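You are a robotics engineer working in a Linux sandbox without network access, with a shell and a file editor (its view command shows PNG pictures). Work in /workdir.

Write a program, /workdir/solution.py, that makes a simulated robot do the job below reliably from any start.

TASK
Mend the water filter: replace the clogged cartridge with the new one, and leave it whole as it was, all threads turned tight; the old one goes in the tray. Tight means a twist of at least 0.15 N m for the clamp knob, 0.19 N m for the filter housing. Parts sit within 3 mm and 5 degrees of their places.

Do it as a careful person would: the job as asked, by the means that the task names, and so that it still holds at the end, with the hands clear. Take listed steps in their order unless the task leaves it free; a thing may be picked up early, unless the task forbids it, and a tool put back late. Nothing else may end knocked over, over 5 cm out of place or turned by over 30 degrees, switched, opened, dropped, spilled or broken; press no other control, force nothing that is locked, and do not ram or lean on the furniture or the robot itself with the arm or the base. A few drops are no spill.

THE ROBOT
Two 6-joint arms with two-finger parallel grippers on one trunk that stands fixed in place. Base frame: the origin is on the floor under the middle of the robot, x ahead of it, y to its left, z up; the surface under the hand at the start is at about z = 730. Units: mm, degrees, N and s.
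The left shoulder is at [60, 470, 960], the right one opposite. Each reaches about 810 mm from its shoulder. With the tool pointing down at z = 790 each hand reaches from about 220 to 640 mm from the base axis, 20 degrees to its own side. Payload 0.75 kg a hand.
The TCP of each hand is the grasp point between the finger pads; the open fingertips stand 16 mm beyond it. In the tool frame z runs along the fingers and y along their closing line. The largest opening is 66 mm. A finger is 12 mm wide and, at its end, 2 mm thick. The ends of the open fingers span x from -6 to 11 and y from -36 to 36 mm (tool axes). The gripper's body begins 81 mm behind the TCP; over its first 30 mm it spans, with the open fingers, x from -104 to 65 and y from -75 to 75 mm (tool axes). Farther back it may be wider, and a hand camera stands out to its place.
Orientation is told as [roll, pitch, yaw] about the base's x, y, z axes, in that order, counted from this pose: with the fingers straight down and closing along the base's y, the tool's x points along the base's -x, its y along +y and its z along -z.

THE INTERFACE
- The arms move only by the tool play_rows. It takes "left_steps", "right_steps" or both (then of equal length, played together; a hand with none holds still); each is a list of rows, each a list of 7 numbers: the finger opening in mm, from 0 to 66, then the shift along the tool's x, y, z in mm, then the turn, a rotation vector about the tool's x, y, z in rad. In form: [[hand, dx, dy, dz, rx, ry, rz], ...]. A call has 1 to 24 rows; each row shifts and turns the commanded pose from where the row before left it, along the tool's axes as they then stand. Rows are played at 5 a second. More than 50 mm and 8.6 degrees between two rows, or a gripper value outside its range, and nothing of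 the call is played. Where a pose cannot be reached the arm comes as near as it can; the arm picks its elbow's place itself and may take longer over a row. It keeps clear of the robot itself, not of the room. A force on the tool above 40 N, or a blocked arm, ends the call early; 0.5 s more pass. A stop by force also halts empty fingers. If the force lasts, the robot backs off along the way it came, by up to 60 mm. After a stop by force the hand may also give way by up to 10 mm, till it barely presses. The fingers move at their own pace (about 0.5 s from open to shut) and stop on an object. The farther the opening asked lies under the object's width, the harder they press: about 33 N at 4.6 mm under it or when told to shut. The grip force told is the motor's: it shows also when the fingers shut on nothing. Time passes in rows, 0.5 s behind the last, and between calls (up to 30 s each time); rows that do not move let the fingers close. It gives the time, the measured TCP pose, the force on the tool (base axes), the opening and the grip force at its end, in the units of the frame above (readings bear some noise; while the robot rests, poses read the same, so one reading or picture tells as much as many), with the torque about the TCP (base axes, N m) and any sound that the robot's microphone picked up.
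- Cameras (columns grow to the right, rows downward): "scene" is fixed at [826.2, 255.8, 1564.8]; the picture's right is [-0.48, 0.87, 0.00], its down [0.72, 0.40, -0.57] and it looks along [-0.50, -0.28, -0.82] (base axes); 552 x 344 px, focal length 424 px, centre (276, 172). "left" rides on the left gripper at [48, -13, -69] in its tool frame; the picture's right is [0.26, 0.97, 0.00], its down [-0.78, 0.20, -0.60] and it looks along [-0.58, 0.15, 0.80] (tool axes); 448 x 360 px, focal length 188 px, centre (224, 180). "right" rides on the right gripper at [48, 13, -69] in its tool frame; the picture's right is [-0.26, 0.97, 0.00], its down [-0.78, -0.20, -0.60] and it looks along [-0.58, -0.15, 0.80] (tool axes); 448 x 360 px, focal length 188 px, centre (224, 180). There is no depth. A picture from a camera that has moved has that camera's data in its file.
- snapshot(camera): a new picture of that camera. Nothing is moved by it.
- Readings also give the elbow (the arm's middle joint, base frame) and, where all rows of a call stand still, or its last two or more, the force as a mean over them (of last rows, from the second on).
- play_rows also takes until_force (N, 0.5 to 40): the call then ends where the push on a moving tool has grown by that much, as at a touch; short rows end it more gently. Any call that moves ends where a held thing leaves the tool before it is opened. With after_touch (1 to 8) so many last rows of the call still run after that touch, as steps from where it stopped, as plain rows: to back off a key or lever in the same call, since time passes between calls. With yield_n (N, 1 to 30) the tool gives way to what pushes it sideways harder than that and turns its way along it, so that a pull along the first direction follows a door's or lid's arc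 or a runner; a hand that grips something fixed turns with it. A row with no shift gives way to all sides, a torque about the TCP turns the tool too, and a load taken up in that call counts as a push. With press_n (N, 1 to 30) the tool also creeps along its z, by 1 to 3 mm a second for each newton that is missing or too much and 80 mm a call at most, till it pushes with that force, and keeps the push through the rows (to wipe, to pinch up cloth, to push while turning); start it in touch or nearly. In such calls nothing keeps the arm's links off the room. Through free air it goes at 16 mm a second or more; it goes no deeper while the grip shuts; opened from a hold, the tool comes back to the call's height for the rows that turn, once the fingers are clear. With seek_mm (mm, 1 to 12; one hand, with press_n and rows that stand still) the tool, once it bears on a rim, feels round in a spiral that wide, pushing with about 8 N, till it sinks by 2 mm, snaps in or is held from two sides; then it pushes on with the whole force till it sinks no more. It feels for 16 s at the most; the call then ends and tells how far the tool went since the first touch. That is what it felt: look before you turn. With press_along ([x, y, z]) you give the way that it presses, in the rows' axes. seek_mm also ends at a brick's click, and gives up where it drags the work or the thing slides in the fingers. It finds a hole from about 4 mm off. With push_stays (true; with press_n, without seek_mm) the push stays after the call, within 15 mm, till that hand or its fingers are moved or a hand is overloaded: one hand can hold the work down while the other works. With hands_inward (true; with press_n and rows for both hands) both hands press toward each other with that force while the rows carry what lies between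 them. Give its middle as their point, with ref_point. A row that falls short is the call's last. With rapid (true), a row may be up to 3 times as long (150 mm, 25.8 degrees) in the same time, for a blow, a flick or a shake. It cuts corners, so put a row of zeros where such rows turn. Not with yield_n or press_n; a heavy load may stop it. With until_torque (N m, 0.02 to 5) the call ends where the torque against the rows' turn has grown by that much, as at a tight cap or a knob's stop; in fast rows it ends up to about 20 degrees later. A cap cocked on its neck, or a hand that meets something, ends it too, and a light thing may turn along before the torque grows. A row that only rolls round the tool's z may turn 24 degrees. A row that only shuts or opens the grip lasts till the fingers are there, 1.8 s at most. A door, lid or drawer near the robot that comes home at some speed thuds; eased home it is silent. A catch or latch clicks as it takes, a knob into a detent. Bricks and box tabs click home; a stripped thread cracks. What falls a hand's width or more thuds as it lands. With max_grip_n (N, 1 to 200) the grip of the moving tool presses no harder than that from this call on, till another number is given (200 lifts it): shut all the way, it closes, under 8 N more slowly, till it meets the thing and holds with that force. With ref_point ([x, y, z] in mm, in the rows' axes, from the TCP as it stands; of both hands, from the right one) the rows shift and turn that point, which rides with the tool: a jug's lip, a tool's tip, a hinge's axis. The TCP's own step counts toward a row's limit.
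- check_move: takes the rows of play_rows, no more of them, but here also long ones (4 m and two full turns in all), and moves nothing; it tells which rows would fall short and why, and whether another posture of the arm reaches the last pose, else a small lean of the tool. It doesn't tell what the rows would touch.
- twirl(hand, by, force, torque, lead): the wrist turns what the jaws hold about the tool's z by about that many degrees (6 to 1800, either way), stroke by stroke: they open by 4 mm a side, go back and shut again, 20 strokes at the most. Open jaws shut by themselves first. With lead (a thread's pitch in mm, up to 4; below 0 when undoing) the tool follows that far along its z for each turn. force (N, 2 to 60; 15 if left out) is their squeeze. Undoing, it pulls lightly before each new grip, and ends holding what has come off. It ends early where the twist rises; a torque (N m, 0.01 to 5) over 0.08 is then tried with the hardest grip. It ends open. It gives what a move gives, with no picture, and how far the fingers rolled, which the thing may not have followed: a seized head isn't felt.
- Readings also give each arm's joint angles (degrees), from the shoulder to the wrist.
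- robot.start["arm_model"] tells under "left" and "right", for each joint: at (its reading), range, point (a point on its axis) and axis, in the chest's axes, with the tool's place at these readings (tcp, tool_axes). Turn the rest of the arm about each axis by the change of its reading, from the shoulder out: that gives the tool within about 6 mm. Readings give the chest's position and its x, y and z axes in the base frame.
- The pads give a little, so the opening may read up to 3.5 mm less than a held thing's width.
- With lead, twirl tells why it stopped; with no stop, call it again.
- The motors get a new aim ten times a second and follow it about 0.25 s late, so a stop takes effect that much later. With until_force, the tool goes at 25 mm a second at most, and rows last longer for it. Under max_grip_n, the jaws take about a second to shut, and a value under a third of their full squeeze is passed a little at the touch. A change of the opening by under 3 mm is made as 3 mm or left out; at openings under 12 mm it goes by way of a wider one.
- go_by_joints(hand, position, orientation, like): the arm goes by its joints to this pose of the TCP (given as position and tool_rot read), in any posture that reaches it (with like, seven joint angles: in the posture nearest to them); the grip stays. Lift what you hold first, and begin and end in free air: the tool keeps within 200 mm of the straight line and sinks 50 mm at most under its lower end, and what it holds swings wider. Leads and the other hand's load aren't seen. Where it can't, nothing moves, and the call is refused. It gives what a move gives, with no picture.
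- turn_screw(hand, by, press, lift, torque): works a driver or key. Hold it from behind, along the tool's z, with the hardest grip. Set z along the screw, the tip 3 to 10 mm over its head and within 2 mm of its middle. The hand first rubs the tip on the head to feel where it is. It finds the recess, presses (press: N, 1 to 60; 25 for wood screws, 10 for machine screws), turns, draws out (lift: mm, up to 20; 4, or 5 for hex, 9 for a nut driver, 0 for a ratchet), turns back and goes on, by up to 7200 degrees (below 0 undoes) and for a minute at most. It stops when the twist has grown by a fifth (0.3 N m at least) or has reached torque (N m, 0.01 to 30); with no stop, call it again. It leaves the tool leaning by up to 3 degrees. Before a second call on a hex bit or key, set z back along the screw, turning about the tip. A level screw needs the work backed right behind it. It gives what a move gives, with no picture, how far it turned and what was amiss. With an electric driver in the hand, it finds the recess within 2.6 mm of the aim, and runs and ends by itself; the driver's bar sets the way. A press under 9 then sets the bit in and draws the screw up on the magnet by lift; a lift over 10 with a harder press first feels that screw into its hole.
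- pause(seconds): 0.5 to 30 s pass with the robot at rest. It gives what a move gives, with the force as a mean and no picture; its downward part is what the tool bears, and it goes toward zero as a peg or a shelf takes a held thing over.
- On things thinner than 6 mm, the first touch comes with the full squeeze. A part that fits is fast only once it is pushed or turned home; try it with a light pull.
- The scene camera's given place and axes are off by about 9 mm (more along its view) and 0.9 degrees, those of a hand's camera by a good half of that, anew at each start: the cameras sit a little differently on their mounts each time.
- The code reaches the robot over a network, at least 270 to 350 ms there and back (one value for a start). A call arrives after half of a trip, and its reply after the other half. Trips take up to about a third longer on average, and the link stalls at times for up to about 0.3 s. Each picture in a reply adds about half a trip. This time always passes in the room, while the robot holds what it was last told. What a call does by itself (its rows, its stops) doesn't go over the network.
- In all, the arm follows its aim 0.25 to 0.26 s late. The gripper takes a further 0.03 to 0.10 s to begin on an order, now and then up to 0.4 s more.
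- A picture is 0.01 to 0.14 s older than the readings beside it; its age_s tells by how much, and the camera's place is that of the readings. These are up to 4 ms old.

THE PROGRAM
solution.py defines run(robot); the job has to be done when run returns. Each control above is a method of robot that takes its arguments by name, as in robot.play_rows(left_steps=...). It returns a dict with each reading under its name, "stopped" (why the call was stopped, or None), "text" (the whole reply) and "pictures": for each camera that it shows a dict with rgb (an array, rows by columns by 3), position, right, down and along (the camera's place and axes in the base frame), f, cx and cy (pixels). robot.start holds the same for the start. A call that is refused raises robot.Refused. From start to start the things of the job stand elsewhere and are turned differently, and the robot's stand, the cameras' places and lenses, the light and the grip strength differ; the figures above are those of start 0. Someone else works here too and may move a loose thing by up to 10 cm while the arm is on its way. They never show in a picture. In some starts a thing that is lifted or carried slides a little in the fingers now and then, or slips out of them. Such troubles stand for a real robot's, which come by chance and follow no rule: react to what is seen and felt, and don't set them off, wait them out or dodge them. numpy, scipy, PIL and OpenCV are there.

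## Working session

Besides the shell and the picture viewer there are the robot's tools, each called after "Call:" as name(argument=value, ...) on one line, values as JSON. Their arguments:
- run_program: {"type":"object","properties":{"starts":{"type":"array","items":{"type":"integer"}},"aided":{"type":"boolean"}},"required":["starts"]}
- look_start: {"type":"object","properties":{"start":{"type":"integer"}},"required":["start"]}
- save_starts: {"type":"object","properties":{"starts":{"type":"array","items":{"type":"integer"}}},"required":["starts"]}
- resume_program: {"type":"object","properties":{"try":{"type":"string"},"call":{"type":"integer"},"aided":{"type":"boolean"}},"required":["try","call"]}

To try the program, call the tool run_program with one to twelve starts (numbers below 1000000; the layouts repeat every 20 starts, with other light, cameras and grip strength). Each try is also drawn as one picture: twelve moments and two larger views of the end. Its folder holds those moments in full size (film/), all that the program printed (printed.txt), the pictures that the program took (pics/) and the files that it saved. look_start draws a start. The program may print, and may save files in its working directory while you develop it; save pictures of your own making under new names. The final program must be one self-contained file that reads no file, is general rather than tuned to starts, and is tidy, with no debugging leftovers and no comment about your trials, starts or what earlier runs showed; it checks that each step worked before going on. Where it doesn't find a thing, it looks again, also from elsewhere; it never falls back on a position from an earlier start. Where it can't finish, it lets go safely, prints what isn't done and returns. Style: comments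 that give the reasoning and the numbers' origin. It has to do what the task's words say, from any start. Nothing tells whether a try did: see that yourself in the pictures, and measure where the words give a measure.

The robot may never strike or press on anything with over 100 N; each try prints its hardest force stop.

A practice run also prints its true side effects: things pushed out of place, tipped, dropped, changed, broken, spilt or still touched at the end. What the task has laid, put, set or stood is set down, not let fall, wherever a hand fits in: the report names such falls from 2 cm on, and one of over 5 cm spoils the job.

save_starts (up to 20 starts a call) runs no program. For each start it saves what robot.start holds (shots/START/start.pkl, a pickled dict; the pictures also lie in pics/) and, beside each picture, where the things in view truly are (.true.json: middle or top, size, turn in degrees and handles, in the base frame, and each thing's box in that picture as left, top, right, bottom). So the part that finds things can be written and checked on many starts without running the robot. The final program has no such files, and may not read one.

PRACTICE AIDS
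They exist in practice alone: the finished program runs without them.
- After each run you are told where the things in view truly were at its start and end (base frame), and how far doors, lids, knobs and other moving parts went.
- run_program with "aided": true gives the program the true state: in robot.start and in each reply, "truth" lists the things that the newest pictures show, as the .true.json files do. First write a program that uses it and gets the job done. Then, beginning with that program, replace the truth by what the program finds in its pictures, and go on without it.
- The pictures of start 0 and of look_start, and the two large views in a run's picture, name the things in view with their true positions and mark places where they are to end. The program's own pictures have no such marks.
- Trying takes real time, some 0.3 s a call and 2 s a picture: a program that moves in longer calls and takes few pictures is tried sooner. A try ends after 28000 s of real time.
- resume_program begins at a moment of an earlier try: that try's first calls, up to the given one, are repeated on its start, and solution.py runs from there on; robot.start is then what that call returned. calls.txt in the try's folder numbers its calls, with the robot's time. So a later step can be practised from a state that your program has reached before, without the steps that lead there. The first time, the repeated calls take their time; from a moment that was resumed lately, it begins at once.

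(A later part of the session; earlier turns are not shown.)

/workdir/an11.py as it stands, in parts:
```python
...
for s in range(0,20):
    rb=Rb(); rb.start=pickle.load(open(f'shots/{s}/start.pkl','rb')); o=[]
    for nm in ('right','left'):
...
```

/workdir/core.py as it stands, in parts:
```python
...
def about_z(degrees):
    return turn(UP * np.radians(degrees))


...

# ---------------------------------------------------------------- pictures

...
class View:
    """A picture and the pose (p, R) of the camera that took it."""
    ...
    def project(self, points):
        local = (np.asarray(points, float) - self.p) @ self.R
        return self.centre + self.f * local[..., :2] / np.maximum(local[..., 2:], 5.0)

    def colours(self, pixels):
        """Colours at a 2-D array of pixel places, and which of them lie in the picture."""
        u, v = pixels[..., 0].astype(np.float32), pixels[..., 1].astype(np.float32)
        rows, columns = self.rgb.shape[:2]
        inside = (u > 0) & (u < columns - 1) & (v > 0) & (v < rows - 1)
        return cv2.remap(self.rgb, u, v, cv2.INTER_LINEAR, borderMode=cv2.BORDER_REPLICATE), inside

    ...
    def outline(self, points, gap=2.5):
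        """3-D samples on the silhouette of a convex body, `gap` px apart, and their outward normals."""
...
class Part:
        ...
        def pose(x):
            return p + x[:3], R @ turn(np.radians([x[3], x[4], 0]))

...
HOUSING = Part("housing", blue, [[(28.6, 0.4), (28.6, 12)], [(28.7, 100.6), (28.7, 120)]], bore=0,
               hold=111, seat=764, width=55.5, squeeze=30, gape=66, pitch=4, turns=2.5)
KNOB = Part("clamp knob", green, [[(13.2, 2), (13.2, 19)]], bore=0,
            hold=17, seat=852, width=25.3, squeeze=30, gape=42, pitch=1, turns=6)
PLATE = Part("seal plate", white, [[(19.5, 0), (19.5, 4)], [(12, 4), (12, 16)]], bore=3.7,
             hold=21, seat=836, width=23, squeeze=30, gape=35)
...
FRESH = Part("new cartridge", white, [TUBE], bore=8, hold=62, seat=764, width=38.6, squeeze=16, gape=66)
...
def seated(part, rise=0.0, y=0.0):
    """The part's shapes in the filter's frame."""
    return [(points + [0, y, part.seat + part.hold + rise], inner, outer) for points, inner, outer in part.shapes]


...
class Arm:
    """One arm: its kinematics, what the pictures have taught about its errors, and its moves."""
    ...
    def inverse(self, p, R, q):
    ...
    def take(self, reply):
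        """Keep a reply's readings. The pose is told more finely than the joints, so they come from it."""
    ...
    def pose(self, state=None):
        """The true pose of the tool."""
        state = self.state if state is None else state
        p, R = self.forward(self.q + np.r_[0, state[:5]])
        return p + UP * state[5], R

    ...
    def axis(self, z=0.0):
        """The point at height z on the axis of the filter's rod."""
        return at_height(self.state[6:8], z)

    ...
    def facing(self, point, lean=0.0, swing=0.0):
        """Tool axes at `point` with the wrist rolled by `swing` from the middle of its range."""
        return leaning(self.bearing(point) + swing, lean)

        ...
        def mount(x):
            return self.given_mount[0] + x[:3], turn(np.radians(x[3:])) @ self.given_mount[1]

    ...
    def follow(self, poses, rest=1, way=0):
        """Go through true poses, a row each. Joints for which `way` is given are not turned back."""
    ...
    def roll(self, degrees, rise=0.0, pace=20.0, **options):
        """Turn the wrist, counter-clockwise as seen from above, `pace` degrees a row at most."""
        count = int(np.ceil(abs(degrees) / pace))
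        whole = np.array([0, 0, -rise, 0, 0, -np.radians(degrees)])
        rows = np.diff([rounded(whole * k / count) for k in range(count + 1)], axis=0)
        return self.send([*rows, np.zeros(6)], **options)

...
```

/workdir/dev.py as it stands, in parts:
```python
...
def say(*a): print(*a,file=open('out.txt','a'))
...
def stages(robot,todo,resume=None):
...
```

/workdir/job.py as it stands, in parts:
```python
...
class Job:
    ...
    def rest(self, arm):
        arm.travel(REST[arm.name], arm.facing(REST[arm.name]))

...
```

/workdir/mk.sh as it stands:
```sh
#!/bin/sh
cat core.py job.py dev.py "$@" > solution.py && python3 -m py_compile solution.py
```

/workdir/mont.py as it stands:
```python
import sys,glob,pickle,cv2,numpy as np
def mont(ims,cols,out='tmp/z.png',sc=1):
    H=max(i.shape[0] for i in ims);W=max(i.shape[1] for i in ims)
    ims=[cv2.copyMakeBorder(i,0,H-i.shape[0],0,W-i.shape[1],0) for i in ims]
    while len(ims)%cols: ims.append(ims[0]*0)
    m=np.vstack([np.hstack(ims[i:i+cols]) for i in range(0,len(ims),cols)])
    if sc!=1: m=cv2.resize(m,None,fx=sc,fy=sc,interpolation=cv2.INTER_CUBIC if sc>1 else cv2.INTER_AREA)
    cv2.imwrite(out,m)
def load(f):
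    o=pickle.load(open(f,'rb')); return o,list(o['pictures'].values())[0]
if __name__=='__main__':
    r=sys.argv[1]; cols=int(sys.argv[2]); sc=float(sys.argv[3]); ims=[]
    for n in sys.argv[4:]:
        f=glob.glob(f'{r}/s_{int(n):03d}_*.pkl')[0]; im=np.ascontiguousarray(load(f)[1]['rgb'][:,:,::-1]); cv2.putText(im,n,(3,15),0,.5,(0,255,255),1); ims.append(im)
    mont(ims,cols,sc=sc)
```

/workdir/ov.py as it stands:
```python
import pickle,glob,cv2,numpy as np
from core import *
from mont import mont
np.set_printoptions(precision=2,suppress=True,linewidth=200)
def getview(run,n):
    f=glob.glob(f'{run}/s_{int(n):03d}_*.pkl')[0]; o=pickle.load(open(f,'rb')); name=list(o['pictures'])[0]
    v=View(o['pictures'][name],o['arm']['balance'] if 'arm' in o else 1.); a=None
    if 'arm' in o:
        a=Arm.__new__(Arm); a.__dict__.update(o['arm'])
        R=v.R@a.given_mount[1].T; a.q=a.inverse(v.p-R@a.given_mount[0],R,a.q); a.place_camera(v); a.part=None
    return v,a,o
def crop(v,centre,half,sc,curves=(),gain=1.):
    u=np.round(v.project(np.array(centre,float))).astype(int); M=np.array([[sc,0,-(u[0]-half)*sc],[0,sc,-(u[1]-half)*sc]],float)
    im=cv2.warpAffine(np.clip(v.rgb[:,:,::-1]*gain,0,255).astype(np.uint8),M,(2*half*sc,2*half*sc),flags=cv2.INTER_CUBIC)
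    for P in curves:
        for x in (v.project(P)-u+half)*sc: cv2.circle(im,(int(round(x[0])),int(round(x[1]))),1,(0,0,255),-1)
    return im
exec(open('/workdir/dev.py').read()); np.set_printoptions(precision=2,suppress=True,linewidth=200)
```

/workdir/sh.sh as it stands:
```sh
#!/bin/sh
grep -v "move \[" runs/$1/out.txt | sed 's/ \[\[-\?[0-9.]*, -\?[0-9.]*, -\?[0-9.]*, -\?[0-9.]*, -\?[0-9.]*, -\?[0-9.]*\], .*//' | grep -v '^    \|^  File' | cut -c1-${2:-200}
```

```bash
cd /workdir; ./sh.sh 025_start4 190 | sed -n '/stroke 6/,$p'
```

```text
663 stroke 6 r p [ 479.5 -140.4  871.6] r [   0.5    0.  -105.5] F [-1.9 -1.2 -0.1] T [-0.05, -0.05, 0.06] w 25.2 g 10.3  
swing -144.90586142708975
666 look True (209, 104, 248) [0.6, -0.6, -2.73, 0.95, -1.01, 2.78, 479.04, -140.08, 0.3]
   off [-1.5  0.8  1.5]
668 stroke 7 r p [ 479.4 -141.1  870.1] r [  0.   -0.4 -18.5] F [ 1.2  1.6 -0.1] T [-0.08, 0.23, -0.15] w 25.2 g 9.8 stopped in row 12 (right hand): the torque grew by the amount asked; the 
swing -57.753663274033485
([477.0, -135.0, 861.0], 89.0)
672 look True (141, 47, 183) [0.6, -0.6, -2.68, 0.99, -0.99, 2.6, 478.86, -140.57, 0.29]
   off [0.1 1.2 0.4]
673 firm r p [ 479.1 -141.1  869.2] r [-0.5  0.2 99. ] F [-0.4  0.6 -0.8] T [0.07, 0.16, -0.01] w 25.5 g 32.8  
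0 swing 59.1 T 0.18 w 25.5 lag 2.58 F [-3.4, -2.6, 0.4] None ([477.0, -135.0, 861.0], 89.0)
1 swing 56.3 T 0.05 w 25.2 lag 1.72 F [-1.6, -1.3, 0.4] None 
2 swing 54.4 T 0.05 w 24.9 lag 1.82 F [-0.6, -2.4, -0.7] None 
3 swing 53.0 T 0.14 w 24.9 lag 2.46 F [-1.4, -0.7, -0.2] None ([477.0, -135.0, 861.0], 88.0)
4 swing 50.9 T 0.18 w 24.9 lag 2.37 F [-1.9, -2.6, -0.7] None 
5 swing 48.8 T 0.17 w 24.6 lag 2.22 F [-6.3, -4.2, -1.9] None 
6 swing 47.1 T 0.23 w 24.6 lag 2.55 F [-2.6, -2.3, 0.1] None ([477.0, -135.0, 861.0], 85.0)
7 swing 45.2 T 0.3 w 24.6 lag 2.68 F [1.1, 1.0, -0.1] None 
8 swing 43.0 T 0.29 w 24.6 lag 2.52 F [7.3, 4.1, 5.8] None 
9 swing 41.5 T 0.31 w 24.6 lag 2.95 F [-1.4, -2.2, -0.1] None ([477.0, -135.0, 861.0], 81.0)
10 swing 39.4 T 0.37 w 24.6 lag 2.87 F [1.3, 0.4, 0.4] None 
([477.0, -135.0, 861.0], 79.0)
STATE o call 691 t 1045.1
===== p 
def ty(name):
   locate housing [ 330. -332.  844.] [ 332.1 -331.3  840.4] share 0.73
   locate housing [ 328.  -332.   840.4] [ 330.3 -331.1  840.6] share 0.66
   locate housing [ 330.  -330.   840.6] [ 329.8 -330.9  840.8] share 0.69
   creep to 840.4 worst [1.9 3.9 1.4 4.4] [[0.4, -0.3, 0.1, 4.4], [-0.0, 0.1, -0.6, 3.5], [-0.6, 0.3, -0.4, 3.8], [-1.9, -3.6, -0.6, 3.1], [-0.6, -0.1, -0.4, 3.9]]
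   hold housing share 0.56 [0.87, 0.66, -0.19] tilt [-0.1  0.8 -0. ]
   creep to 850.3 worst [1.1 2.  1.1 6.2] [[1.0, -2.0, 1.1, -5.4], [1.1, -0.4, 0.7, -6.2], [0.3, 0.7, 0.4, -4.9]]
STATE p call 720 t 1083.6
===== q 
def ty(name):
724 look True (216, 121, 222) [0.6, -0.58, -2.46, 1.18, -1.1, 4.16, 478.23, -140.55, -0.03]
   hold housing share 0.61 [1.0, 0.66, -0.19] tilt [-0.6 -1.  -0. ]
   creep to 960.5 worst [1.5 4.6 8.2 4.4] [[0.2, -1.0, -1.4, 2.1], [0.2, -0.2, 1.3, 0.6], [1.4, 4.6, 0.8, 2.2], [0.4, 0.1, -1.0, 1.0], [-0.0, -0.3, -0.5, 1.4]]
737 moved r p [ 479.8 -141.   900. ] r [-0.   0.9 38.3] F [1.2 0.8 2.2] T [-0.09, 0.19, 0.01] w 54.9 g 33.1  
[  0.4  -0.6 900.2]
738 look True (210, 104, 233) [0.63, -0.59, -2.25, 1.39, -1.09, 3.46, 475.9, -139.97, 0.1]
   hold housing share 0.63 [0.93, 0.63, -0.15] tilt [ 0.1 -0.1  0. ]
   creep blocked at 884.5 [[-0.0, 0.9, -0.8, 1.7], [0.5, 0.7, 0.1, 1.2], [0.2, -0.6, -0.2, 1.9], [-0.5, -0.3, -1.3, 6.2], [-0.4, -0.3, 1.3, 8.8]]
foot [ -0.2  -0.5 773.5]
745  r p [ 476.9 -140.5  884.5] r [ 0.1  1.1 38.1] F [ 0.  -1.4 -0.1] T [0.38, 0.06, 0.07] w 54.9 g 33.3  
([477.0, -135.0, 834.0], -158.0)
   fit [0.06, -0.05, 10.0] 0.61
STATE q call 748 t 1121.4
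===== r 
def ty(name):
751 look True (239, 147, 337) [0.61, -0.58, -2.4, 1.35, -1.07, 3.6, 476.51, -140.01, 0.24]
   off [-0.5  2.1  0.4]
   creep to 886.0 worst [0.6 1.5 1.7 3.1] [[-0.3, 1.5, -1.0, 2.9], [-0.4, -1.2, 0.9, 1.9], [-0.2, -0.1, 1.7, 3.1], [0.6, 0.8, 1.0, 2.8]]
759 stroke 0 r p [ 477.5 -139.7  886.7] r [   0.4    0.4 -106. ] F [4.1 0.9 1.9] T [-0.19, 0.32, 0.08] w 56.0 g 9.9  
swing -145.4068651019945 ([477.0, -135.0, 831.0], -87.0)
763 look True (259, 159, 345) [0.6, -0.59, -2.45, 1.28, -1.17, 3.64, 476.99, -140.02, 0.34]
   off [1.  3.9 7.3]
   creep to 881.4 worst [1.3 0.9 3.1 3.9] [[0.9, -0.8, 1.4, 3.3], [0.1, 0.8, -0.5, 3.9], [-0.1, -0.6, 0.5, 2.7], [-1.3, 0.9, -3.1, 1.5], [-0.5, -0.5, -0.3, 2.9]]
772 stroke 1 r p [ 477.3 -140.8  878.9] r [  -0.1   -0.3 -106.2] F [-2.3 -2.1 -1.1] T [0.09, 0.09, 0.04] w 57.1 g 9.8  
swing -145.65471393047312 ([477.0, -135.0, 828.0], -15.0)
776 look True (256, 162, 334) [0.61, -0.6, -2.51, 1.22, -1.12, 3.28, 477.13, -139.82, 0.49]
   off [-0.5  1.2  0.5]
778 stroke 2 r p [ 477.7 -140.5  877.1] r [  -0.    -0.1 -105.2] F [-0.8 -1.3  0.3] T [-0.03, 0.21, 0.09] w 55.4 g 9.9  
swing -144.57301764768962 ([477.0, -135.0, 825.0], 59.0)
782 look True (258, 163, 339) [0.6, -0.6, -2.54, 1.17, -1.13, 3.38, 477.33, -139.93, 0.52]
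   off [0.1 1.9 3.6]
   creep to 876.6 worst [1.4 1.6 1.4 3.2] [[1.4, 1.6, 0.1, 1.1], [0.9, 0.3, 0.2, 2.8], [-0.2, -0.7, -1.4, 2.6], [-0.5, -0.7, 0.7, 1.9], [0.0, 0.2, 1.2, 3.2]]
791 stroke 3 r p [ 477.5 -140.6  876.6] r [ -0.    0.2 158.3] F [ 2.9  2.2 -1. ] T [-0.03, 0.09, -0.11] w 56.3 g 6.8 stopped in row 3 (right hand): the torque grew by the amount asked; the c
swing 118.77393771636493 ([477.0, -135.0, 824.0], 27.0)
795 look True (212, 124, 264) [0.61, -0.6, -2.56, 1.17, -1.13, 3.15, 477.61, -140.15, 0.51]
   off [0.3 0.6 1.4]
796 firm r p [ 478.1 -141.6  875.8] r [-0.3  0.1 99.8] F [ 0.9  0.5 -0.2] T [-0.05, -0.36, 0.0] w 54.9 g 33.4  
0 swing 59.0 T 0.37 w 54.9 lag 3.11 F [5.7, 3.7, 1.3] None ([477.0, -135.0, 824.0], 25.0)
1 swing 56.1 T 0.42 w 54.9 lag 3.19 F [3.3, 2.2, 0.2] None 
2 swing 54.5 T 0.83 w 54.9 lag 4.57 F [2.0, 0.7, 0.0] None 
([477.0, -135.0, 824.0], 21.0)
STATE r call 803 t 1204.8
===== s job.slide_filter(job.home); job.rest(r)
806 look True (285, 205, 324) [0.72, -0.64, -2.43, 1.5, -0.3, 3.7, 476.27, -140.56, -0.51]
   creep to 876.0 worst [2.  1.1 1.8 3.7] [[0.0, 0.2, -0.3, 2.1], [0.4, 0.4, 0.0, 3.4], [-0.3, 0.0, -1.1, 1.9], [-0.3, 0.3, -0.4, 3.0], [-0.1, 0.8, 1.0, 3.5]]
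824 slide r p [ 484.9 -130.5  874.7] r [ -0.4 -13.6  40.4] F [-17.  -23.2   5. ] T [0.26, 0.04, -0.18] w 55.2 g 29.6  
825 slide r p [ 493.1 -108.9  874.3] r [ -1.1 -13.9  40.3] F [-13.1 -25.5   4. ] T [0.45, 0.16, 0.02] w 55.2 g 30.2  
826 slide r p [499.4 -84.7 874.2] r [ -1.4 -13.3  40.1] F [-14.3 -28.2   4.6] T [0.17, -0.1, -0.15] w 55.2 g 29.5  
827 slide r p [503.8 -58.4 874. ] r [ -1.5 -13.6  40.2] F [-14.8 -29.8   3. ] T [0.38, 0.1, 0.09] w 55.2 g 29.6  
831 look True (269, 188, 322) [0.51, -0.21, -2.3, 1.37, -0.36, 4.39, 499.22, -61.81, -1.45]
STATE s call 833 t 1251.6
```

```bash
cd /workdir
ls runs/020_start5 runs/020_start5/film runs/021_start8 runs/021_start8/film; cat runs/021_start8/out.txt | cut -c1-250 | tail; tail -3 runs/021_start8/calls.log; tail -3 runs/020_start5/calls.log
```

```text
runs/020_start5:
calls.log
calls.txt
film
film.png
log.pkl
out.txt
printed.txt
solution.py
start.pkl

runs/020_start5/film:
00_0s.png
01_32s.png
02_69s.png
03_91s.png
04_138s.png
05_177s.png
06_250s.png
07_314s.png
08_431s.png
09_531s.png
10_697s.png
11_734s.png

runs/021_start8:
calls.log
calls.txt
film
film.png
log.pkl
out.txt
printed.txt
solution.py
start.pkl

runs/021_start8/film:
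00_0s.png
01_32s.png
02_70s.png
03_94s.png
04_138s.png
05_173s.png
06_243s.png
07_305s.png
08_427s.png
09_527s.png
10_690s.png
11_750s.png
    aim = self.follow([(here + (p - here) * s, turn(swing * s) @ axes) for s in t * t * (3 - 2 * t)])
  File "solution.py", line 639, in follow
    stopped = self.play(commands + commands[-1:] * rest)
  File "solution.py", line 620, in play
    return self.send(rows, **options)
           ~~~~~~~~~^^^^^^^^^^^^^^^^^
  File "solution.py", line 606, in send
    raise Lost("the %s slipped out of the %s hand" % (name, self.name))
<run_path>.Lost: the new cartridge slipped out of the right hand

484 play_ r t=750 p=[319.7,-0.3,897.0] r=[-0.2,4.0,59.8] F=[3.3,5.0,2.5] T=[-0.09,0.15,0.04] w=1.2 g=0.0 stopped in row 13 (right hand): the held thing left the tool; the commanded pose is now the measured one {'stopped in row 13 (right hand)': 'the held thing left the tool; the commanded pose is now the measured one'}
459 play_ r t=734 p=[317.0,-9.3,932.1] r=[-0.4,3.3,60.6] F=[1.8,3.1,1.6] T=[-0.12,0.13,-0.01] w=8.4 g=0.1 stopped in row 16 (right hand): the held thing left the tool; the commanded pose is now the measured one {'heard': 'thud','stopped in row 16 (right hand)': 'the held thing left the tool; the commanded pose is now the measured one'}
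```

View /workdir/runs/025_start4/film.png

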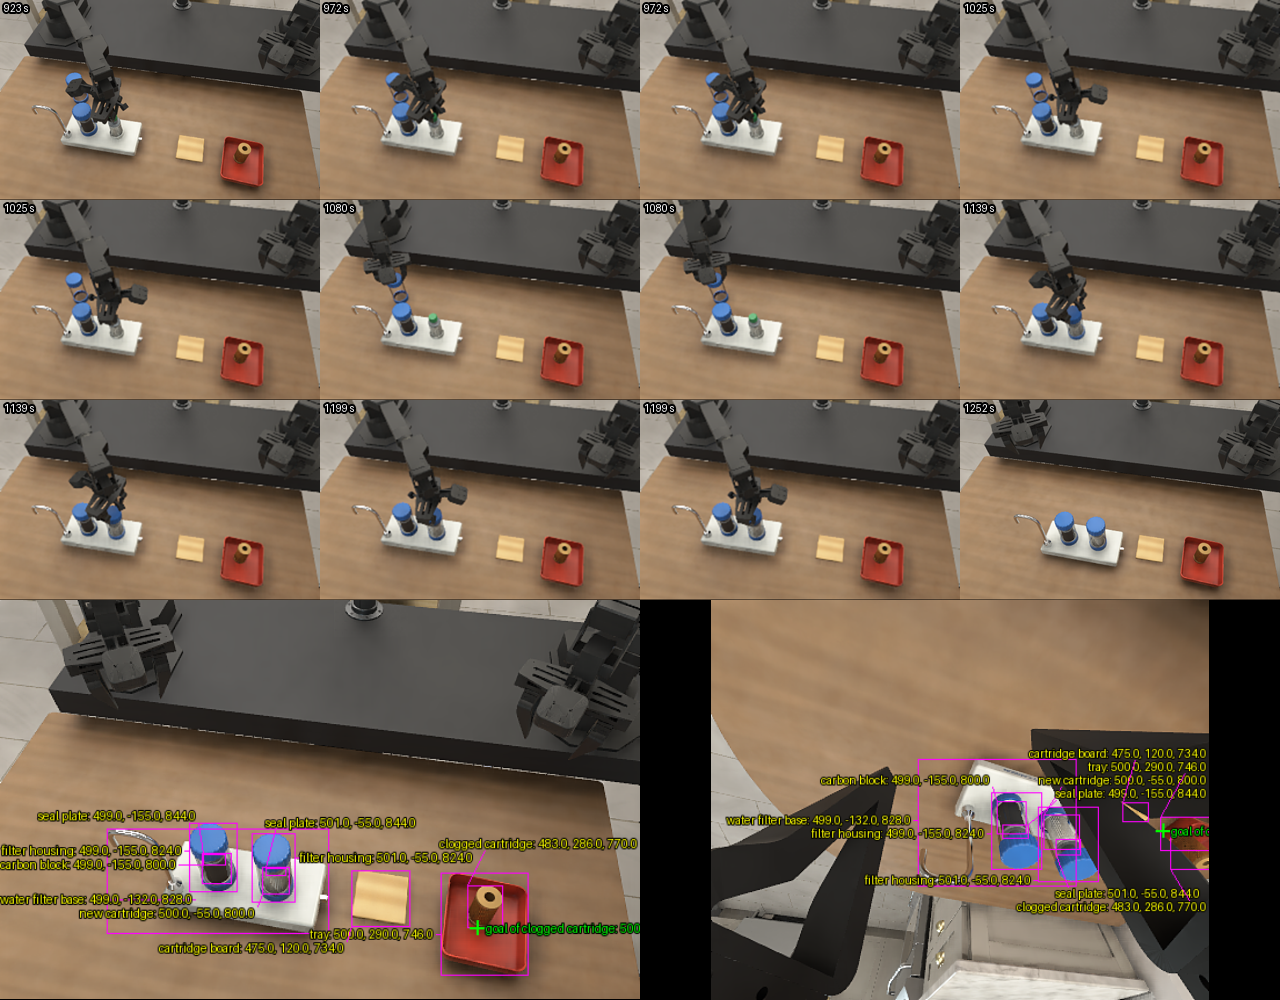

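```bash
cd /workdir && cat > an18.py <<'EOF'
import pickle,cv2,numpy as np
from core import *
from mont import mont
ims=[]
G=np.dstack(np.meshgrid(np.arange(100,1000,4.),np.arange(-900,900,4.),indexing='ij'))
for s in (0,1,2,3,5,6,7,8,9,10,4,11):
    st=pickle.load(open(f'shots/{s}/start.pkl','rb')); v=View(st['pictures']['scene'])
    c,i=v.colours(v.project(np.dstack([G,np.full(G.shape[:2],730.)])))
    im=np.ascontiguousarray((c*i[...,None])[:,:,::-1].astype(np.uint8))
    for x in range(200,1000,200): cv2.line(im,(0,(x-100)//4),(450,(x-100)//4),(0,255,0),1)
    for y in range(-600,900,300): cv2.line(im,((y+900)//4,0),((y+900)//4,225),(0,255,0),1)
    cv2.putText(im,str(s),(3,15),0,.5,(0,255,255),1); ims.append(im)
mont(ims,3)
EOF
python3 an18.py
```

```text
(no output)
```

View /workdir/tmp/z.png

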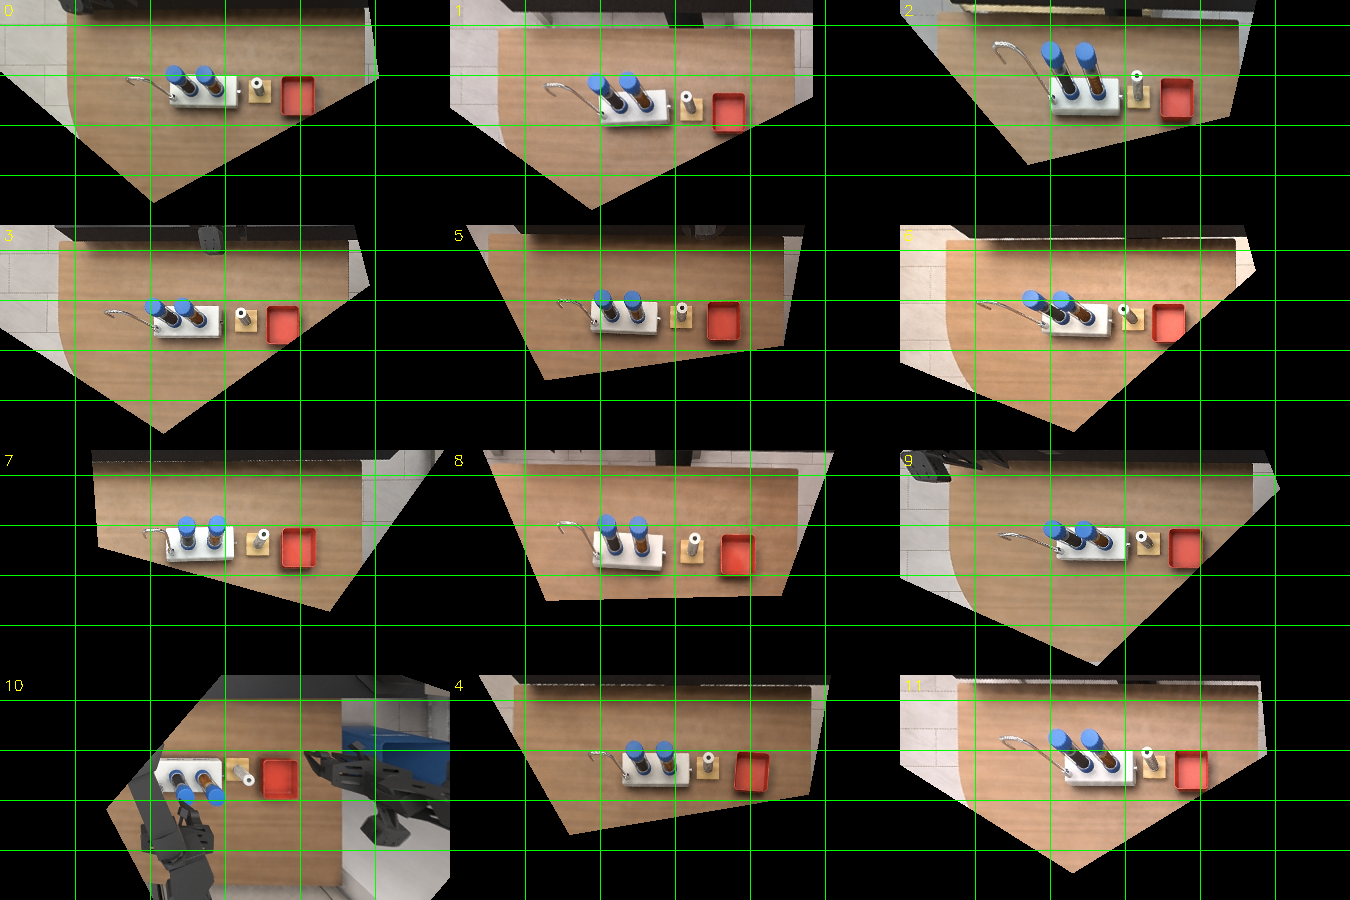

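```bash
cd /workdir && ./sh.sh 022_start6 190 | sed -n '/===== i/,$p' | head -60; ./sh.sh 022_start3 190 | sed -n '/===== i/,$p' | head -24
```

```text
===== i job.pick(r,FRESH)
   locate new cartridge [322.  20. 795.] [324.3  22.  794. ] share 0.95
   locate new cartridge [250.  24. 794.] [248.4  24.9 793. ] share 0.47
   locate new cartridge [250.  24. 795.] [249.2  26.1 794.5] share 0.97
   locate new cartridge [246.   24.  794.5] [248.5  26.6 793.2] share 0.98
   locate new cartridge [246.   24.  793.2] [248.3  26.5 793. ] share 0.89
   creep to 794.7 worst [2.1 0.5 2.9 3.5] [[-1.0, 0.2, -0.7, 2.4], [-1.4, 0.1, -1.7, 2.0], [-2.1, 0.3, -2.9, 1.9], [1.2, -0.4, -0.1, 2.5], [2.0, -0.5, 1.7, 1.9]]
   hold new cartridge share 0.62 [2.42, -0.39, 1.67] tilt [ 0.   0.6 -0. ]
   creep to 802.7 worst [0.4 0.9 0.3 4.6] [[-0.2, -0.9, 0.3, -4.0], [0.4, 0.4, -0.0, -3.7], [0.2, 0.4, 0.3, -4.6]]
STATE i call 453 t 714.9
===== j job.thread_onto_rod(FRESH,764); show(r); tr(log,"new cartrid
458 look False (139, 20, 151) [0.42, -0.55, 0.93, 2.32, 1.4, 1.41, 476.94, -138.3, -0.37]
   hold new cartridge share 0.42 [2.41, -0.47, 3.29] tilt [ 0.1  0.2 -0. ]
470 look True (149, 31, 158) [0.49, -0.83, 0.94, 2.76, 2.32, 1.94, 475.51, -139.47, -1.05]
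   hold new cartridge share 0.44 [2.31, -0.52, 3.36] tilt [-0.1 -0.  -0. ]
   creep blocked at 838.0 [[-0.0, -0.4, 0.0, 1.1], [0.0, -0.6, -0.2, 1.4], [0.2, -0.2, 1.0, 2.6], [0.5, -0.2, 0.3, 2.8], [0.6, -0.2, 3.0, 7.1]]
   foot at 776.0 off [  0.6   0.2 838. ] (0, 0)
   creep to 849.1 worst [1.  0.2 2.4 8.1] [[0.4, -0.2, -2.4, -8.1], [1.0, 0.0, 0.1, -3.0], [1.0, -0.1, 0.1, -4.6], [0.4, 0.1, -1.0, -4.1]]
511 look True (159, 33, 204) [0.59, -0.83, 0.6, 2.75, 2.49, 0.66, 476.33, -139.12, -1.03]
   hold new cartridge share 0.32 [2.72, -0.42, 2.95] tilt [ 0.2 -0.9  0. ]
   creep blocked at 835.3 [[-0.4, -0.2, -0.9, 0.9], [-0.3, -0.1, -2.3, 1.8], [0.1, -0.2, 0.2, 5.3], [0.3, -0.1, 2.7, 6.7], [1.1, 0.8, 4.2, 9.6]]
   foot at 773.3 off [  0.4   1.3 835.3] (0, 0)
   creep to 847.4 worst [1.5 1.  3.2 3.9] [[0.5, 0.3, 1.4, -3.4], [1.5, -0.3, 3.2, -1.8], [1.3, 0.4, 1.2, -3.9], [0.9, 1.0, 0.2, -3.7]]
522 look True (162, 32, 197) [0.59, -0.81, 0.47, 2.67, 2.53, 0.76, 477.09, -139.33, -1.26]
   hold new cartridge share 0.33 [2.64, -0.5, 2.88] tilt [ 0.5  0.1 -0. ]
   creep blocked at 835.4 [[-1.2, 0.2, -1.2, 1.8], [-1.3, -0.1, -2.0, 2.0], [-1.0, 0.0, -1.9, 2.3], [-0.7, -0.3, -1.4, 7.3]]
   foot at 773.4 off [  0.8  -0.6 835.4] [1.2 0. ]
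   creep to 850.7 worst [1.2 0.4 5.  8.5] [[-0.7, -0.4, -2.7, -7.7], [-1.0, -0.1, -5.0, -8.5], [-0.3, -0.0, 0.3, -4.6], [1.2, 0.2, 3.3, -2.3]]
531 look True (163, 36, 202) [0.58, -0.81, 0.37, 2.61, 2.53, 0.8, 477.5, -139.53, -1.29]
   hold new cartridge share 0.26 [1.8, -0.85, 3.48] tilt [ 0.1  0.  -0. ]
   creep blocked at 833.3 [[-0.4, -0.2, -0.2, 2.7], [-0.5, -0.5, -0.3, 2.6], [-0.9, -0.1, 0.3, 1.5], [-0.8, -0.0, 1.3, 6.1], [1.0, 0.9, 1.9, 8.1]]
   foot at 771.3 off [  0.8   2.4 833.3] [0.6 1. ]
   creep to 845.2 worst [0.4 0.8 2.6 7.1] [[0.4, 0.8, -2.6, -7.1], [-0.1, -0.1, 0.9, -4.4], [0.0, -0.2, 0.7, -5.0], [-0.1, -0.2, -0.0, -4.3]]
543 look False (165, 15, 191) [0.58, -0.81, 0.37, 2.61, 2.53, 0.8, 477.5, -139.53, -1.29]
   hold new cartridge share 0.34 [2.49, -0.71, 2.85] tilt [ 0.4  1.  -0. ]
   creep blocked at 835.5 [[0.3, -1.0, -3.1, 0.7], [0.6, -0.7, -0.4, 2.8], [0.1, -0.9, 1.5, 1.1], [0.8, -0.4, 4.1, 5.1], [1.9, 0.2, 6.6, 7.7]]
   foot at 773.5 off [  0.8   2.4 835.5] [-0.6  1. ]
   creep to 847.8 worst [2.5 0.3 2.4 4.7] [[1.6, 0.3, 1.6, -4.3], [2.5, 0.1, 2.4, -3.3], [1.5, -0.2, 0.6, -4.7], [0.8, 0.2, 0.3, -4.1]]
554 look False (165, 15, 198) [0.58, -0.81, 0.37, 2.61, 2.53, 0.8, 477.5, -139.53, -1.29]
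   hold new cartridge share 0.30 [2.52, -0.86, 2.82] tilt [ 0.   1.7 -0. ]
   creep blocked at 832.5 [[2.0, -0.4, -4.7, 1.5], [1.6, -0.4, -6.7, 4.4], [1.5, -0.5, -4.8, 6.9], [1.3, -0.5, -2.8, 5.1], [1.2, -0.4, -1.6, 7.9]]
   foot at 770.5 off [ -0.    0.4 832.5] [-1.2  0. ]
   creep to 848.5 worst [ 1.3  1.5  3.9 10.2] [[0.5, -0.7, -1.4, -9.0], [0.1, -0.8, -3.5, -10.2], [1.3, -0.3, 2.3, -3.8], [0.8, 1.5, 3.9, -3.4]]
564 look False (170, 11, 197) [0.58, -0.81, 0.37, 2.61, 2.53, 0.8, 477.5, -139.53, -1.29]
   hold new cartridge share 0.31 [2.8, -0.8, 2.73] tilt [0.9 0.  0.1]
   creep blocked at 834.0 [[0.7, 0.3, 3.3, 6.2], [-0.8, -1.3, -1.2, 2.3], [-1.0, -1.2, -1.0, 3.5], [-0.8, -1.1, 1.2, 6.1], [-0.6, -0.6, 2.5, 7.9]]
   foot at 772.0 off [ -0.7  -1.9 834. ] [-0.6 -1. ]
   creep to 846.6 worst [1.  0.9 1.1 9.5] [[-1.0, -0.9, -1.1, -9.5], [-0.8, -0.9, 0.1, -5.2], [-0.1, -0.0, 0.9, -3.2], [-0.2, 0.1, 0.6, -4.3]]
575 look False (163, 9, 188) [0.58, -0.81, 0.37, 2.61, 2.53, 0.8, 477.5, -139.53, -1.29]
   hold new cartridge share 0.35 [3.0, -0.54, 2.47] tilt [ 0.7 -1.3  0.1]
   creep blocked at 836.2 [[-0.6, 0.3, -3.8, -0.1], [-0.5, 0.0, -2.0, 2.3], [-0.7, -0.3, -0.3, 2.4], [-0.5, -0.0, -0.5, 1.8], [-0.4, -0.1, 2.2, 7.4]]
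   foot at 774.2 off [  0.3  -1.4 836.2] [ 0.6 -1. ]
   creep to 849.7 worst [0.4 0.9 2.6 8.1] [[-0.4, -0.1, -2.6, -8.1], [-0.2, -0.0, 0.5, -4.6], [-0.3, -0.0, 1.4, -5.1], [0.3, 0.9, 1.5, -5.1]]
585 look False (168, 15, 198) [0.58, -0.81, 0.37, 2.61, 2.53, 0.8, 477.5, -139.53, -1.29]
   hold new cartridge share 0.29 [2.73, -0.62, 2.55] tilt [ 0.4 -1.6  0.1]
   creep blocked at 835.5 [[-2.3, 0.3, -3.2, 1.7], [-2.1, 0.0, -2.6, 2.7], [-1.9, -0.0, -3.1, 5.3], [-1.7, 0.2, -0.5, 6.0], [-1.3, 0.8, 1.8, 7.1]]
   foot at 773.5 off [  0.8  -0.2 835.5] [2.3 0. ]
   creep to 847.5 worst [0.7 0.9 1.  5.6] [[-0.7, 0.7, -1.0, -4.1], [-0.3, 0.9, -0.3, -4.6], [-0.4, 0.9, -0.4, -5.6], [0.1, 0.9, 0.0, -4.6]]
596 look False (165, 14, 195) [0.58, -0.81, 0.37, 2.61, 2.53, 0.8, 477.5, -139.53, -1.29]
   hold new cartridge share 0.33 [2.59, -0.86, 2.58] tilt [-0.1 -0.2  0. ]
===== i job.pick(r,FRESH)
   locate new cartridge [328.   8. 795.] [330.8   9.7 793.4] share 1.00
   locate new cartridge [394.   40.  793.4] [397.5  41.4 792.8] share 0.98
   locate new cartridge [396.  42. 795.] [397.3  43.4 794. ] share 0.98
   locate new cartridge [394.  38. 794.] [397.3  39.2 793. ] share 0.94
   locate new cartridge [396.  38. 793.] [397.4  39.4 793.1] share 0.86
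   creep to 792.8 worst [2.  0.5 3.8 3. ] [[0.7, -0.2, 1.5, 3.0], [-0.7, -0.5, -1.4, 2.1], [-1.3, 0.1, -1.5, 2.1], [0.0, -0.5, 0.0, 2.6], [-0.6, 0.3, -0.3, 2.0]]
   hold new cartridge share 0.67 [-0.7, 0.68, -0.9] tilt [ 0.3 -0.4 -0.1]
   creep to 800.9 worst [1.3 0.3 2.  4.6] [[-0.4, -0.2, -1.9, -3.6], [-0.4, -0.3, -0.6, -4.5], [-1.3, -0.3, -2.0, -4.6]]
STATE i call 465 t 728.7
===== j job.thread_onto_rod(FRESH,764); show(r); tr(log,"new cartrid
Traceback (most recent call last):
<run_path>.Unable: the right arm cannot reach [ 470. -117.  949.]
```

```bash
cd /workdir && python3 - <<'EOF'
import pickle,numpy as np
st=pickle.load(open('shots/4/start.pkl','rb'))
print(st['arm_model']['right']['range'], st['arm_model']['left']['range'])
EOF
tail -4 runs/019_start5/calls.log | cut -c1-150;  tail -3 runs/019_start8/calls.log | cut -c1-150; ls runs/022_start1/*.pkl | wc -l;  ./sh.sh 022_start1 190 | sed -n '/===== g/,$p' | head -24
```

```text
[[-175.0, 175.0], [-104.0, 70.0], [0.0, 0.0], [2.0, 178.0], [-175.0, 175.0], [-105.0, 126.0], [-175.0, 175.0]] [[-175.0, 175.0], [-104.0, 70.0], [0.0, 0.0], [2.0, 178.0], [-175.0, 175.0], [-105.0, 126.0], [-175.0, 175.0]]
455 snap right
456 play_ r t=727 p=[316.6,-9.0,794.7] r=[-0.2,3.5,60.7] F=[0.5,-0.2,-4.2] T=[0.2,-0.06,0.02] w=37.9 g=14.9  
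457 play_ r t=728 p=[315.6,-8.4,799.1] r=[0.0,3.8,60.6] F=[-0.9,-0.7,-3.7] T=[0.14,-0.15,-0.02] w=37.9 g=14.2  
458 play_ r t=729 p=[316.3,-8.4,800.9] r=[0.0,3.9,60.6] F=[0.2,1.6,-4.4] T=[0.2,-0.09,-0.03] w=37.9 g=14.3  
481 play_ r t=744 p=[319.4,-0.8,793.9] r=[-0.4,3.9,59.7] F=[-2.0,-2.7,-3.9] T=[0.09,-0.1,0.02] w=38.1 g=15.9  
482 play_ r t=745 p=[319.6,-0.9,794.7] r=[-0.4,4.0,59.7] F=[-1.1,-0.4,-3.5] T=[0.18,-0.09,0.0] w=38.1 g=16.0  
483 play_ r t=746 p=[319.7,-0.8,795.8] r=[-0.3,4.0,59.8] F=[5.1,11.1,-3.7] T=[-0.17,0.04,-0.01] w=38.1 g=15.3  
62
===== g job.discard()
   tray room 68.0
   locate clogged cartridge [314.  18. 795.] [316.1  17.7 794.8] share 0.74
   locate clogged cartridge [314.   14.  794.8] [313.9  14.  796.6] share 0.70
   locate clogged cartridge [314.   14.  796.6] [314.5  13.9 797. ] share 0.68
   creep to 795.9 worst [2.  1.2 1.1 3.9] [[-0.3, 1.2, 0.3, 2.6], [0.3, 0.7, 0.2, 1.9], [-0.7, 0.2, -0.9, 3.0], [-0.7, -0.0, -0.5, 2.6], [-1.6, 1.0, -1.1, 2.3]]
   hold clogged cartridge share 0.28 [-2.03, 0.13, -0.05] tilt [-0.2  0.1  0.1]
   creep to 805.6 worst [1.1 0.4 2.9 5.2] [[-0.4, 0.4, -2.9, -3.9], [1.1, 0.4, -1.4, -4.5], [0.9, 0.2, -1.3, -5.2]]
   tray room 25.975197
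   tray room 28.362797
   tray room 59.11939
   hold clogged cartridge share 0.26 [1.16, -0.09, 2.0] tilt [-1.4 -0.   0.4]
   creep blocked at 826.1 [[3.7, -6.5, 1.7, 10.3]]
   tray room 20.375198
   tray room 32.0
   tray room 51.54419
   hold clogged cartridge share 0.26 [1.9, 0.09, 1.84] tilt [-0.7 -0.6  0.2]
   creep blocked at 824.9 [[2.7, -5.1, 2.2, 8.8]]
   tray room 18.0
   tray room 28.362797
   tray room 48.0
   hold clogged cartridge share 0.23 [1.02, 0.28, 2.09] tilt [-0.7  0.1  0.2]
   creep blocked at 823.9 [[2.8, -3.8, 2.3, 6.8], [2.6, -3.6, 5.1, 9.8]]
   tray room 19.987598
```

```bash
cd /workdir && for r in 018_start10 018_start6 019_start5 019_start8 022_start1 022_start3 022_start6; do echo $r; grep " slide r" runs/$r/out.txt | cut -c1-120; done; grep -A3 "===== f" runs/022_start6/out.txt | cut -c1-60; grep "creep to 83[0-9]" runs/022_start6/out.txt | head -2| cut -c1-170
```

```text
018_start10
018_start6
019_start5
40 slide r p [ 490.  -151.5  873.5] r [ 0.9 -1.4 37.8] F [17.  22.7 -0.7] T [-0.21, -0.09, 0.32] w 55.8 g 29.0  
019_start8
40 slide r p [ 534.2 -121.1  874.2] r [  1.1 -11.2  33.4] F [14.9 22.6 -0.9] T [-0.33, -0.04, 0.19] w 56.7 g 33.4  
41 slide r p [ 528.2 -139.7  874.3] r [  1.2 -10.8  33.3] F [11.2 23.2  0.2] T [-0.34, -0.06, 0.12] w 56.7 g 33.7  
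42 slide r p [ 529.1 -166.2  874.4] r [  1.6 -10.4  33.1] F [ 9.9 20.7  0.9] T [-0.18, 0.08, 0.06] w 56.7 g 32.7  
43 slide r p [ 527.4 -189.1  874.4] r [  1.6 -10.7  33.5] F [ 8.9 22.8  0.5] T [-0.52, -0.13, 0.07] w 56.7 g 32.9  
44 slide r p [ 526.8 -211.   874.5] r [  1.8 -10.7  33.4] F [ 7.7 22.4 -0.1] T [-0.47, -0.15, 0.11] w 56.7 g 33.1  
022_start1
40 slide r p [ 523.  -109.2  872.5] r [  1.  -10.8  34.7] F [13.3 24.   0.6] T [-0.44, -0.16, 0.19] w 56.8 g 33.4  
41 slide r p [ 518.8 -130.6  872.1] r [  1.5 -10.2  34.8] F [ 8.7 24.  -0.1] T [-0.44, -0.14, 0.09] w 56.8 g 33.1  
42 slide r p [ 521.5 -157.   872.1] r [  1.7 -10.5  34.3] F [ 9.4 25.2 -0.4] T [-0.15, 0.13, 0.16] w 56.8 g 32.6  
43 slide r p [ 522.9 -186.2  871.8] r [  1.6 -10.1  34.8] F [ 6.8 19.   0.7] T [0.05, -0.06, 0.22] w 56.7 g 33.0  
44 slide r p [ 526.4 -214.   871.9] r [  1.5 -10.2  34.4] F [ 8.5 21.1 -0.1] T [-0.35, -0.06, 0.1] w 56.7 g 32.7  
022_start3
40 slide r p [ 479.1 -111.2  875. ] r [ 1.1 -1.1 41.3] F [15.7 23.4 -0.4] T [-0.16, -0.09, 0.37] w 55.9 g 32.2  
41 slide r p [ 473.9 -131.8  875. ] r [ 1.3 -1.1 41. ] F [ 8.7 22.5 -0.1] T [-0.31, -0.08, 0.22] w 55.9 g 31.6  
022_start6
===== f job.take_out(CLOGGED); job.rest(r)
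   move [0.0, 0.0, 128.0] err [ 0.2 -0.5  0.2] [0.01, -0.01,
   move [154.0, -51.0, -0.0] err [ 0.5  2.1 -3. ] [-0.09, -0
   move [1.0, -2.0, -20.0] err [ 0.8 -0.6  0. ] [0.05, -0.1,
   creep to 838.7 worst [0.2 0.2 2.2 5.4] [[-0.1, -0.1, -0.3, -4.0], [0.1, -0.2, -2.2, -5.4], [0.2, -0.2, -0.5, -4.5], [0.0, -0.2, 0.7, -3.6]] [[-0.11, -2.26, -0.24, -0.0
```

```bash
cd /workdir && cat > x.py <<'EOF'
T='''
def lag(tag): say(tag,np.round(r.inverse(*r.command,r.q)-r.q,2).tolist(),r.pose()[0],r.reply['clock'])
def sync(cmd):
    p,R=cmd; e=Rotation.from_matrix(R@np.diag([-1.,1,-1])).as_euler('xyz',degrees=True)
    o=log.go_by_joints(hand='right',position=p.tolist(),orientation=e.tolist(),like=r.reply['right_joint angles']); r.take(o); r.command=cmd; say(o['text'][:200].replace('\\n',' | ') if not o['text'].startswith('clock') else [x for x in o['text'].split('\\n') if not x.startswith(('left','right','chest','clock'))])
def cycle():
    for d in ([0,0,30],[0,0,-30],[0,30,0],[0,-30,0]):
        p,R=r.pose(); q=r.follow([(p+np.array(d)*s,R) for s in np.linspace(.1,1,10)]); lag(str(d))
job.rest(r); lag('rest'); cycle()
sync(r.command); lag('synced'); cycle()
r.roll(40); 
p,R=r.command; r.command=(p+[3,3,5],about_z(2)@R); lag('wrong'); sync(r.command); lag('synced'); cycle()
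try: say(log.check_move(right_steps=[[66,0,0,10,0,0,0]])['text'])
except Exception as e: say(e)
try: say(log.check_move(right_steps=[[66,-900,0,10,0,0,0]])['text'])
except Exception as e: say(e)
'''
def run(robot):
    stages(robot,[('o',T)])
EOF
./mk.sh x.py
```

```text
(no output)
```

Call:
run_program(starts=[4])

```text
start 4: the program ran to its end; ended at 45 s after 18 calls; force stops 0; side effects: none; picture: runs/026_start4/film.png
truly, at the start (base frame, mm): water filter base middle [490.0, -105.0, 828.0], turned -90.0 degrees; new cartridge middle [475.0, 120.0, 774.0], turned -90.0 degrees; seal plate middle [490.0, -28.0, 844.0], turned -90.0 degrees; carbon block middle [490.0, -128.0, 800.0], turned -90.0 degrees; seal plate middle [490.0, -128.0, 844.0], turned -90.0 degrees; filter housing middle [490.0, -28.0, 824.0], turned -90.0 degrees; filter housing middle [490.0, -128.0, 824.0], turned -90.0 degrees; clogged cartridge middle [490.0, -28.0, 800.0], turned -90.0 degrees; filter scrap top [500.0, 290.0, 734.0], turned -94.0 degrees; cartridge board middle [475.0, 120.0, 734.0], turned -90.0 degrees; tray middle [500.0, 290.0, 746.0], turned -94.0 degrees
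truly, at the end (base frame, mm): water filter base middle [490.0, -105.0, 828.0], turned -90.0 degrees; new cartridge middle [475.0, 120.0, 774.0], turned -90.0 degrees; seal plate middle [490.0, -28.0, 844.0], turned -90.0 degrees; carbon block middle [490.0, -128.0, 800.0], turned -90.0 degrees; seal plate middle [490.0, -128.0, 844.0], turned -90.0 degrees; filter housing middle [490.0, -28.0, 824.0], turned -90.0 degrees; filter housing middle [490.0, -128.0, 824.0], turned -90.0 degrees; clogged cartridge middle [490.0, -28.0, 800.0], turned -90.0 degrees; filter scrap top [500.0, 290.0, 734.0], turned -94.0 degrees; cartridge board middle [475.0, 120.0, 734.0], turned -90.0 degrees; tray middle [500.0, 290.0, 746.0], turned -94.0 degrees
```

```bash
cd /workdir; cat runs/026_start4/out.txt | cut -c1-400
```

```text
===== o 
def lag(tag): say(tag,np.round(r.inverse(*r.command,r.q)-r.
   move [15.0, -139.0, -64.0] err [-1.  -0.4  2.1] [0.33, 0.65, -0.3, -0.41, 0.24, 0.54] [-1. -1.  1.  0. -1. -1.]
rest [0.22, -1.03, 0.33, -0.39, -0.14, 0.31] [ 329.4 -300.9 1002.1] 4.3
[0, 0, 30] [0.09, -0.86, -0.61, -0.13, 0.33, 0.12] [ 328.8 -301.2 1034.9] 7.3
[0, 0, -30] [0.22, 0.87, 0.12, -0.34, -0.08, 0.28] [ 327.7 -301.7 1003.8] 10.3
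[0, 30, 0] [0.18, 0.91, -0.7, -0.2, 0.44, 0.35] [ 327.3 -271.5 1004.3] 13.3
[0, -30, 0] [-0.05, -0.82, 0.08, -0.1, -0.16, -0.06] [ 325.2 -301.9 1005.4] 16.4
[]
synced [0.06, -0.75, -0.23, -0.1, -0.0, 0.05] [ 324.7 -302.9 1004.1] 17.4
[0, 0, 30] [0.07, -1.68, -0.58, -0.02, 0.02, 0.05] [ 324.3 -303.3 1032.5] 20.4
[0, 0, -30] [0.01, -0.08, 0.24, 0.02, -0.55, -0.03] [ 322.8 -304.1  996.9] 23.4
[0, 30, 0] [0.12, 0.11, -0.79, 0.02, 0.24, 0.25] [ 322.1 -274.6  992.4] 26.4
[0, -30, 0] [-0.24, -1.92, 0.13, 0.01, -0.24, -0.27] [ 320.1 -304.2  987.8] 29.4
wrong [0.04, -1.11, -1.72, 0.16, 0.91, -2.39] [ 319.8 -305.6  987.7] 30.8
[]
synced [0.08, -0.96, -1.11, 0.1, 0.69, -0.54] [ 321.6 -304.5  991.6] 31.8
[0, 0, 30] [-0.11, -1.9, -0.56, 0.04, 0.04, 0.15] [ 321.  -304.1 1019. ] 34.8
[0, 0, -30] [-0.05, -0.18, 0.3, 0.12, -0.56, -0.12] [ 319.6 -304.9  983.3] 37.8
[0, 30, 0] [0.22, -0.13, -0.59, 0.08, 0.15, 0.4] [ 319.6 -275.3  978.5] 40.8
[0, -30, 0] [-0.19, -1.74, 0.1, -0.0, -0.26, -0.24] [ 317.5 -305.6  974.8] 43.8
every row is in reach
right hand would fall short: row 1 (row 1: the arm is stretched; short by 607.0 mm and 0.0 degrees; no clear posture reaches the last pose from here)
STATE o call 18 t 43.8
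```

```bash
cd /workdir
cat > an19.py <<'EOF'
from ov import *
ims=[]
for n,foot in ((461,892),(461,805),(538,892),(538,866),(617,885)):
    v,a,o=getview('runs/022_start4',n); part={'new cartridge':FRESH,'seal plate':PLATE,'clamp knob':KNOB}[o['part']]
    im=np.ascontiguousarray(np.clip(v.rgb[:,:,::-1],0,255).astype(np.uint8))
    hold=52 if part is FRESH else part.hold
    for sw,col in ((0,(0,0,255)),(-40,(0,255,0)),(-80,(255,255,0)),(-130,(255,0,255)),(-165,(0,255,255))):
        p=a.axis(foot+hold); R=a.facing(p,swing=sw); v.p,v.R=p+R@a.mount[0],R@a.mount[1]
        for pts,_,_ in seated(HOUSING,y=-100):
            s,_=v.outline(pts+a.axis()); 
            for x in v.project(s): cv2.circle(im,(int(x[0]),int(x[1])),1,col,-1)
    ims.append(im)
mont(ims,3)
EOF
python3 an19.py
```

```text
(no output)
```

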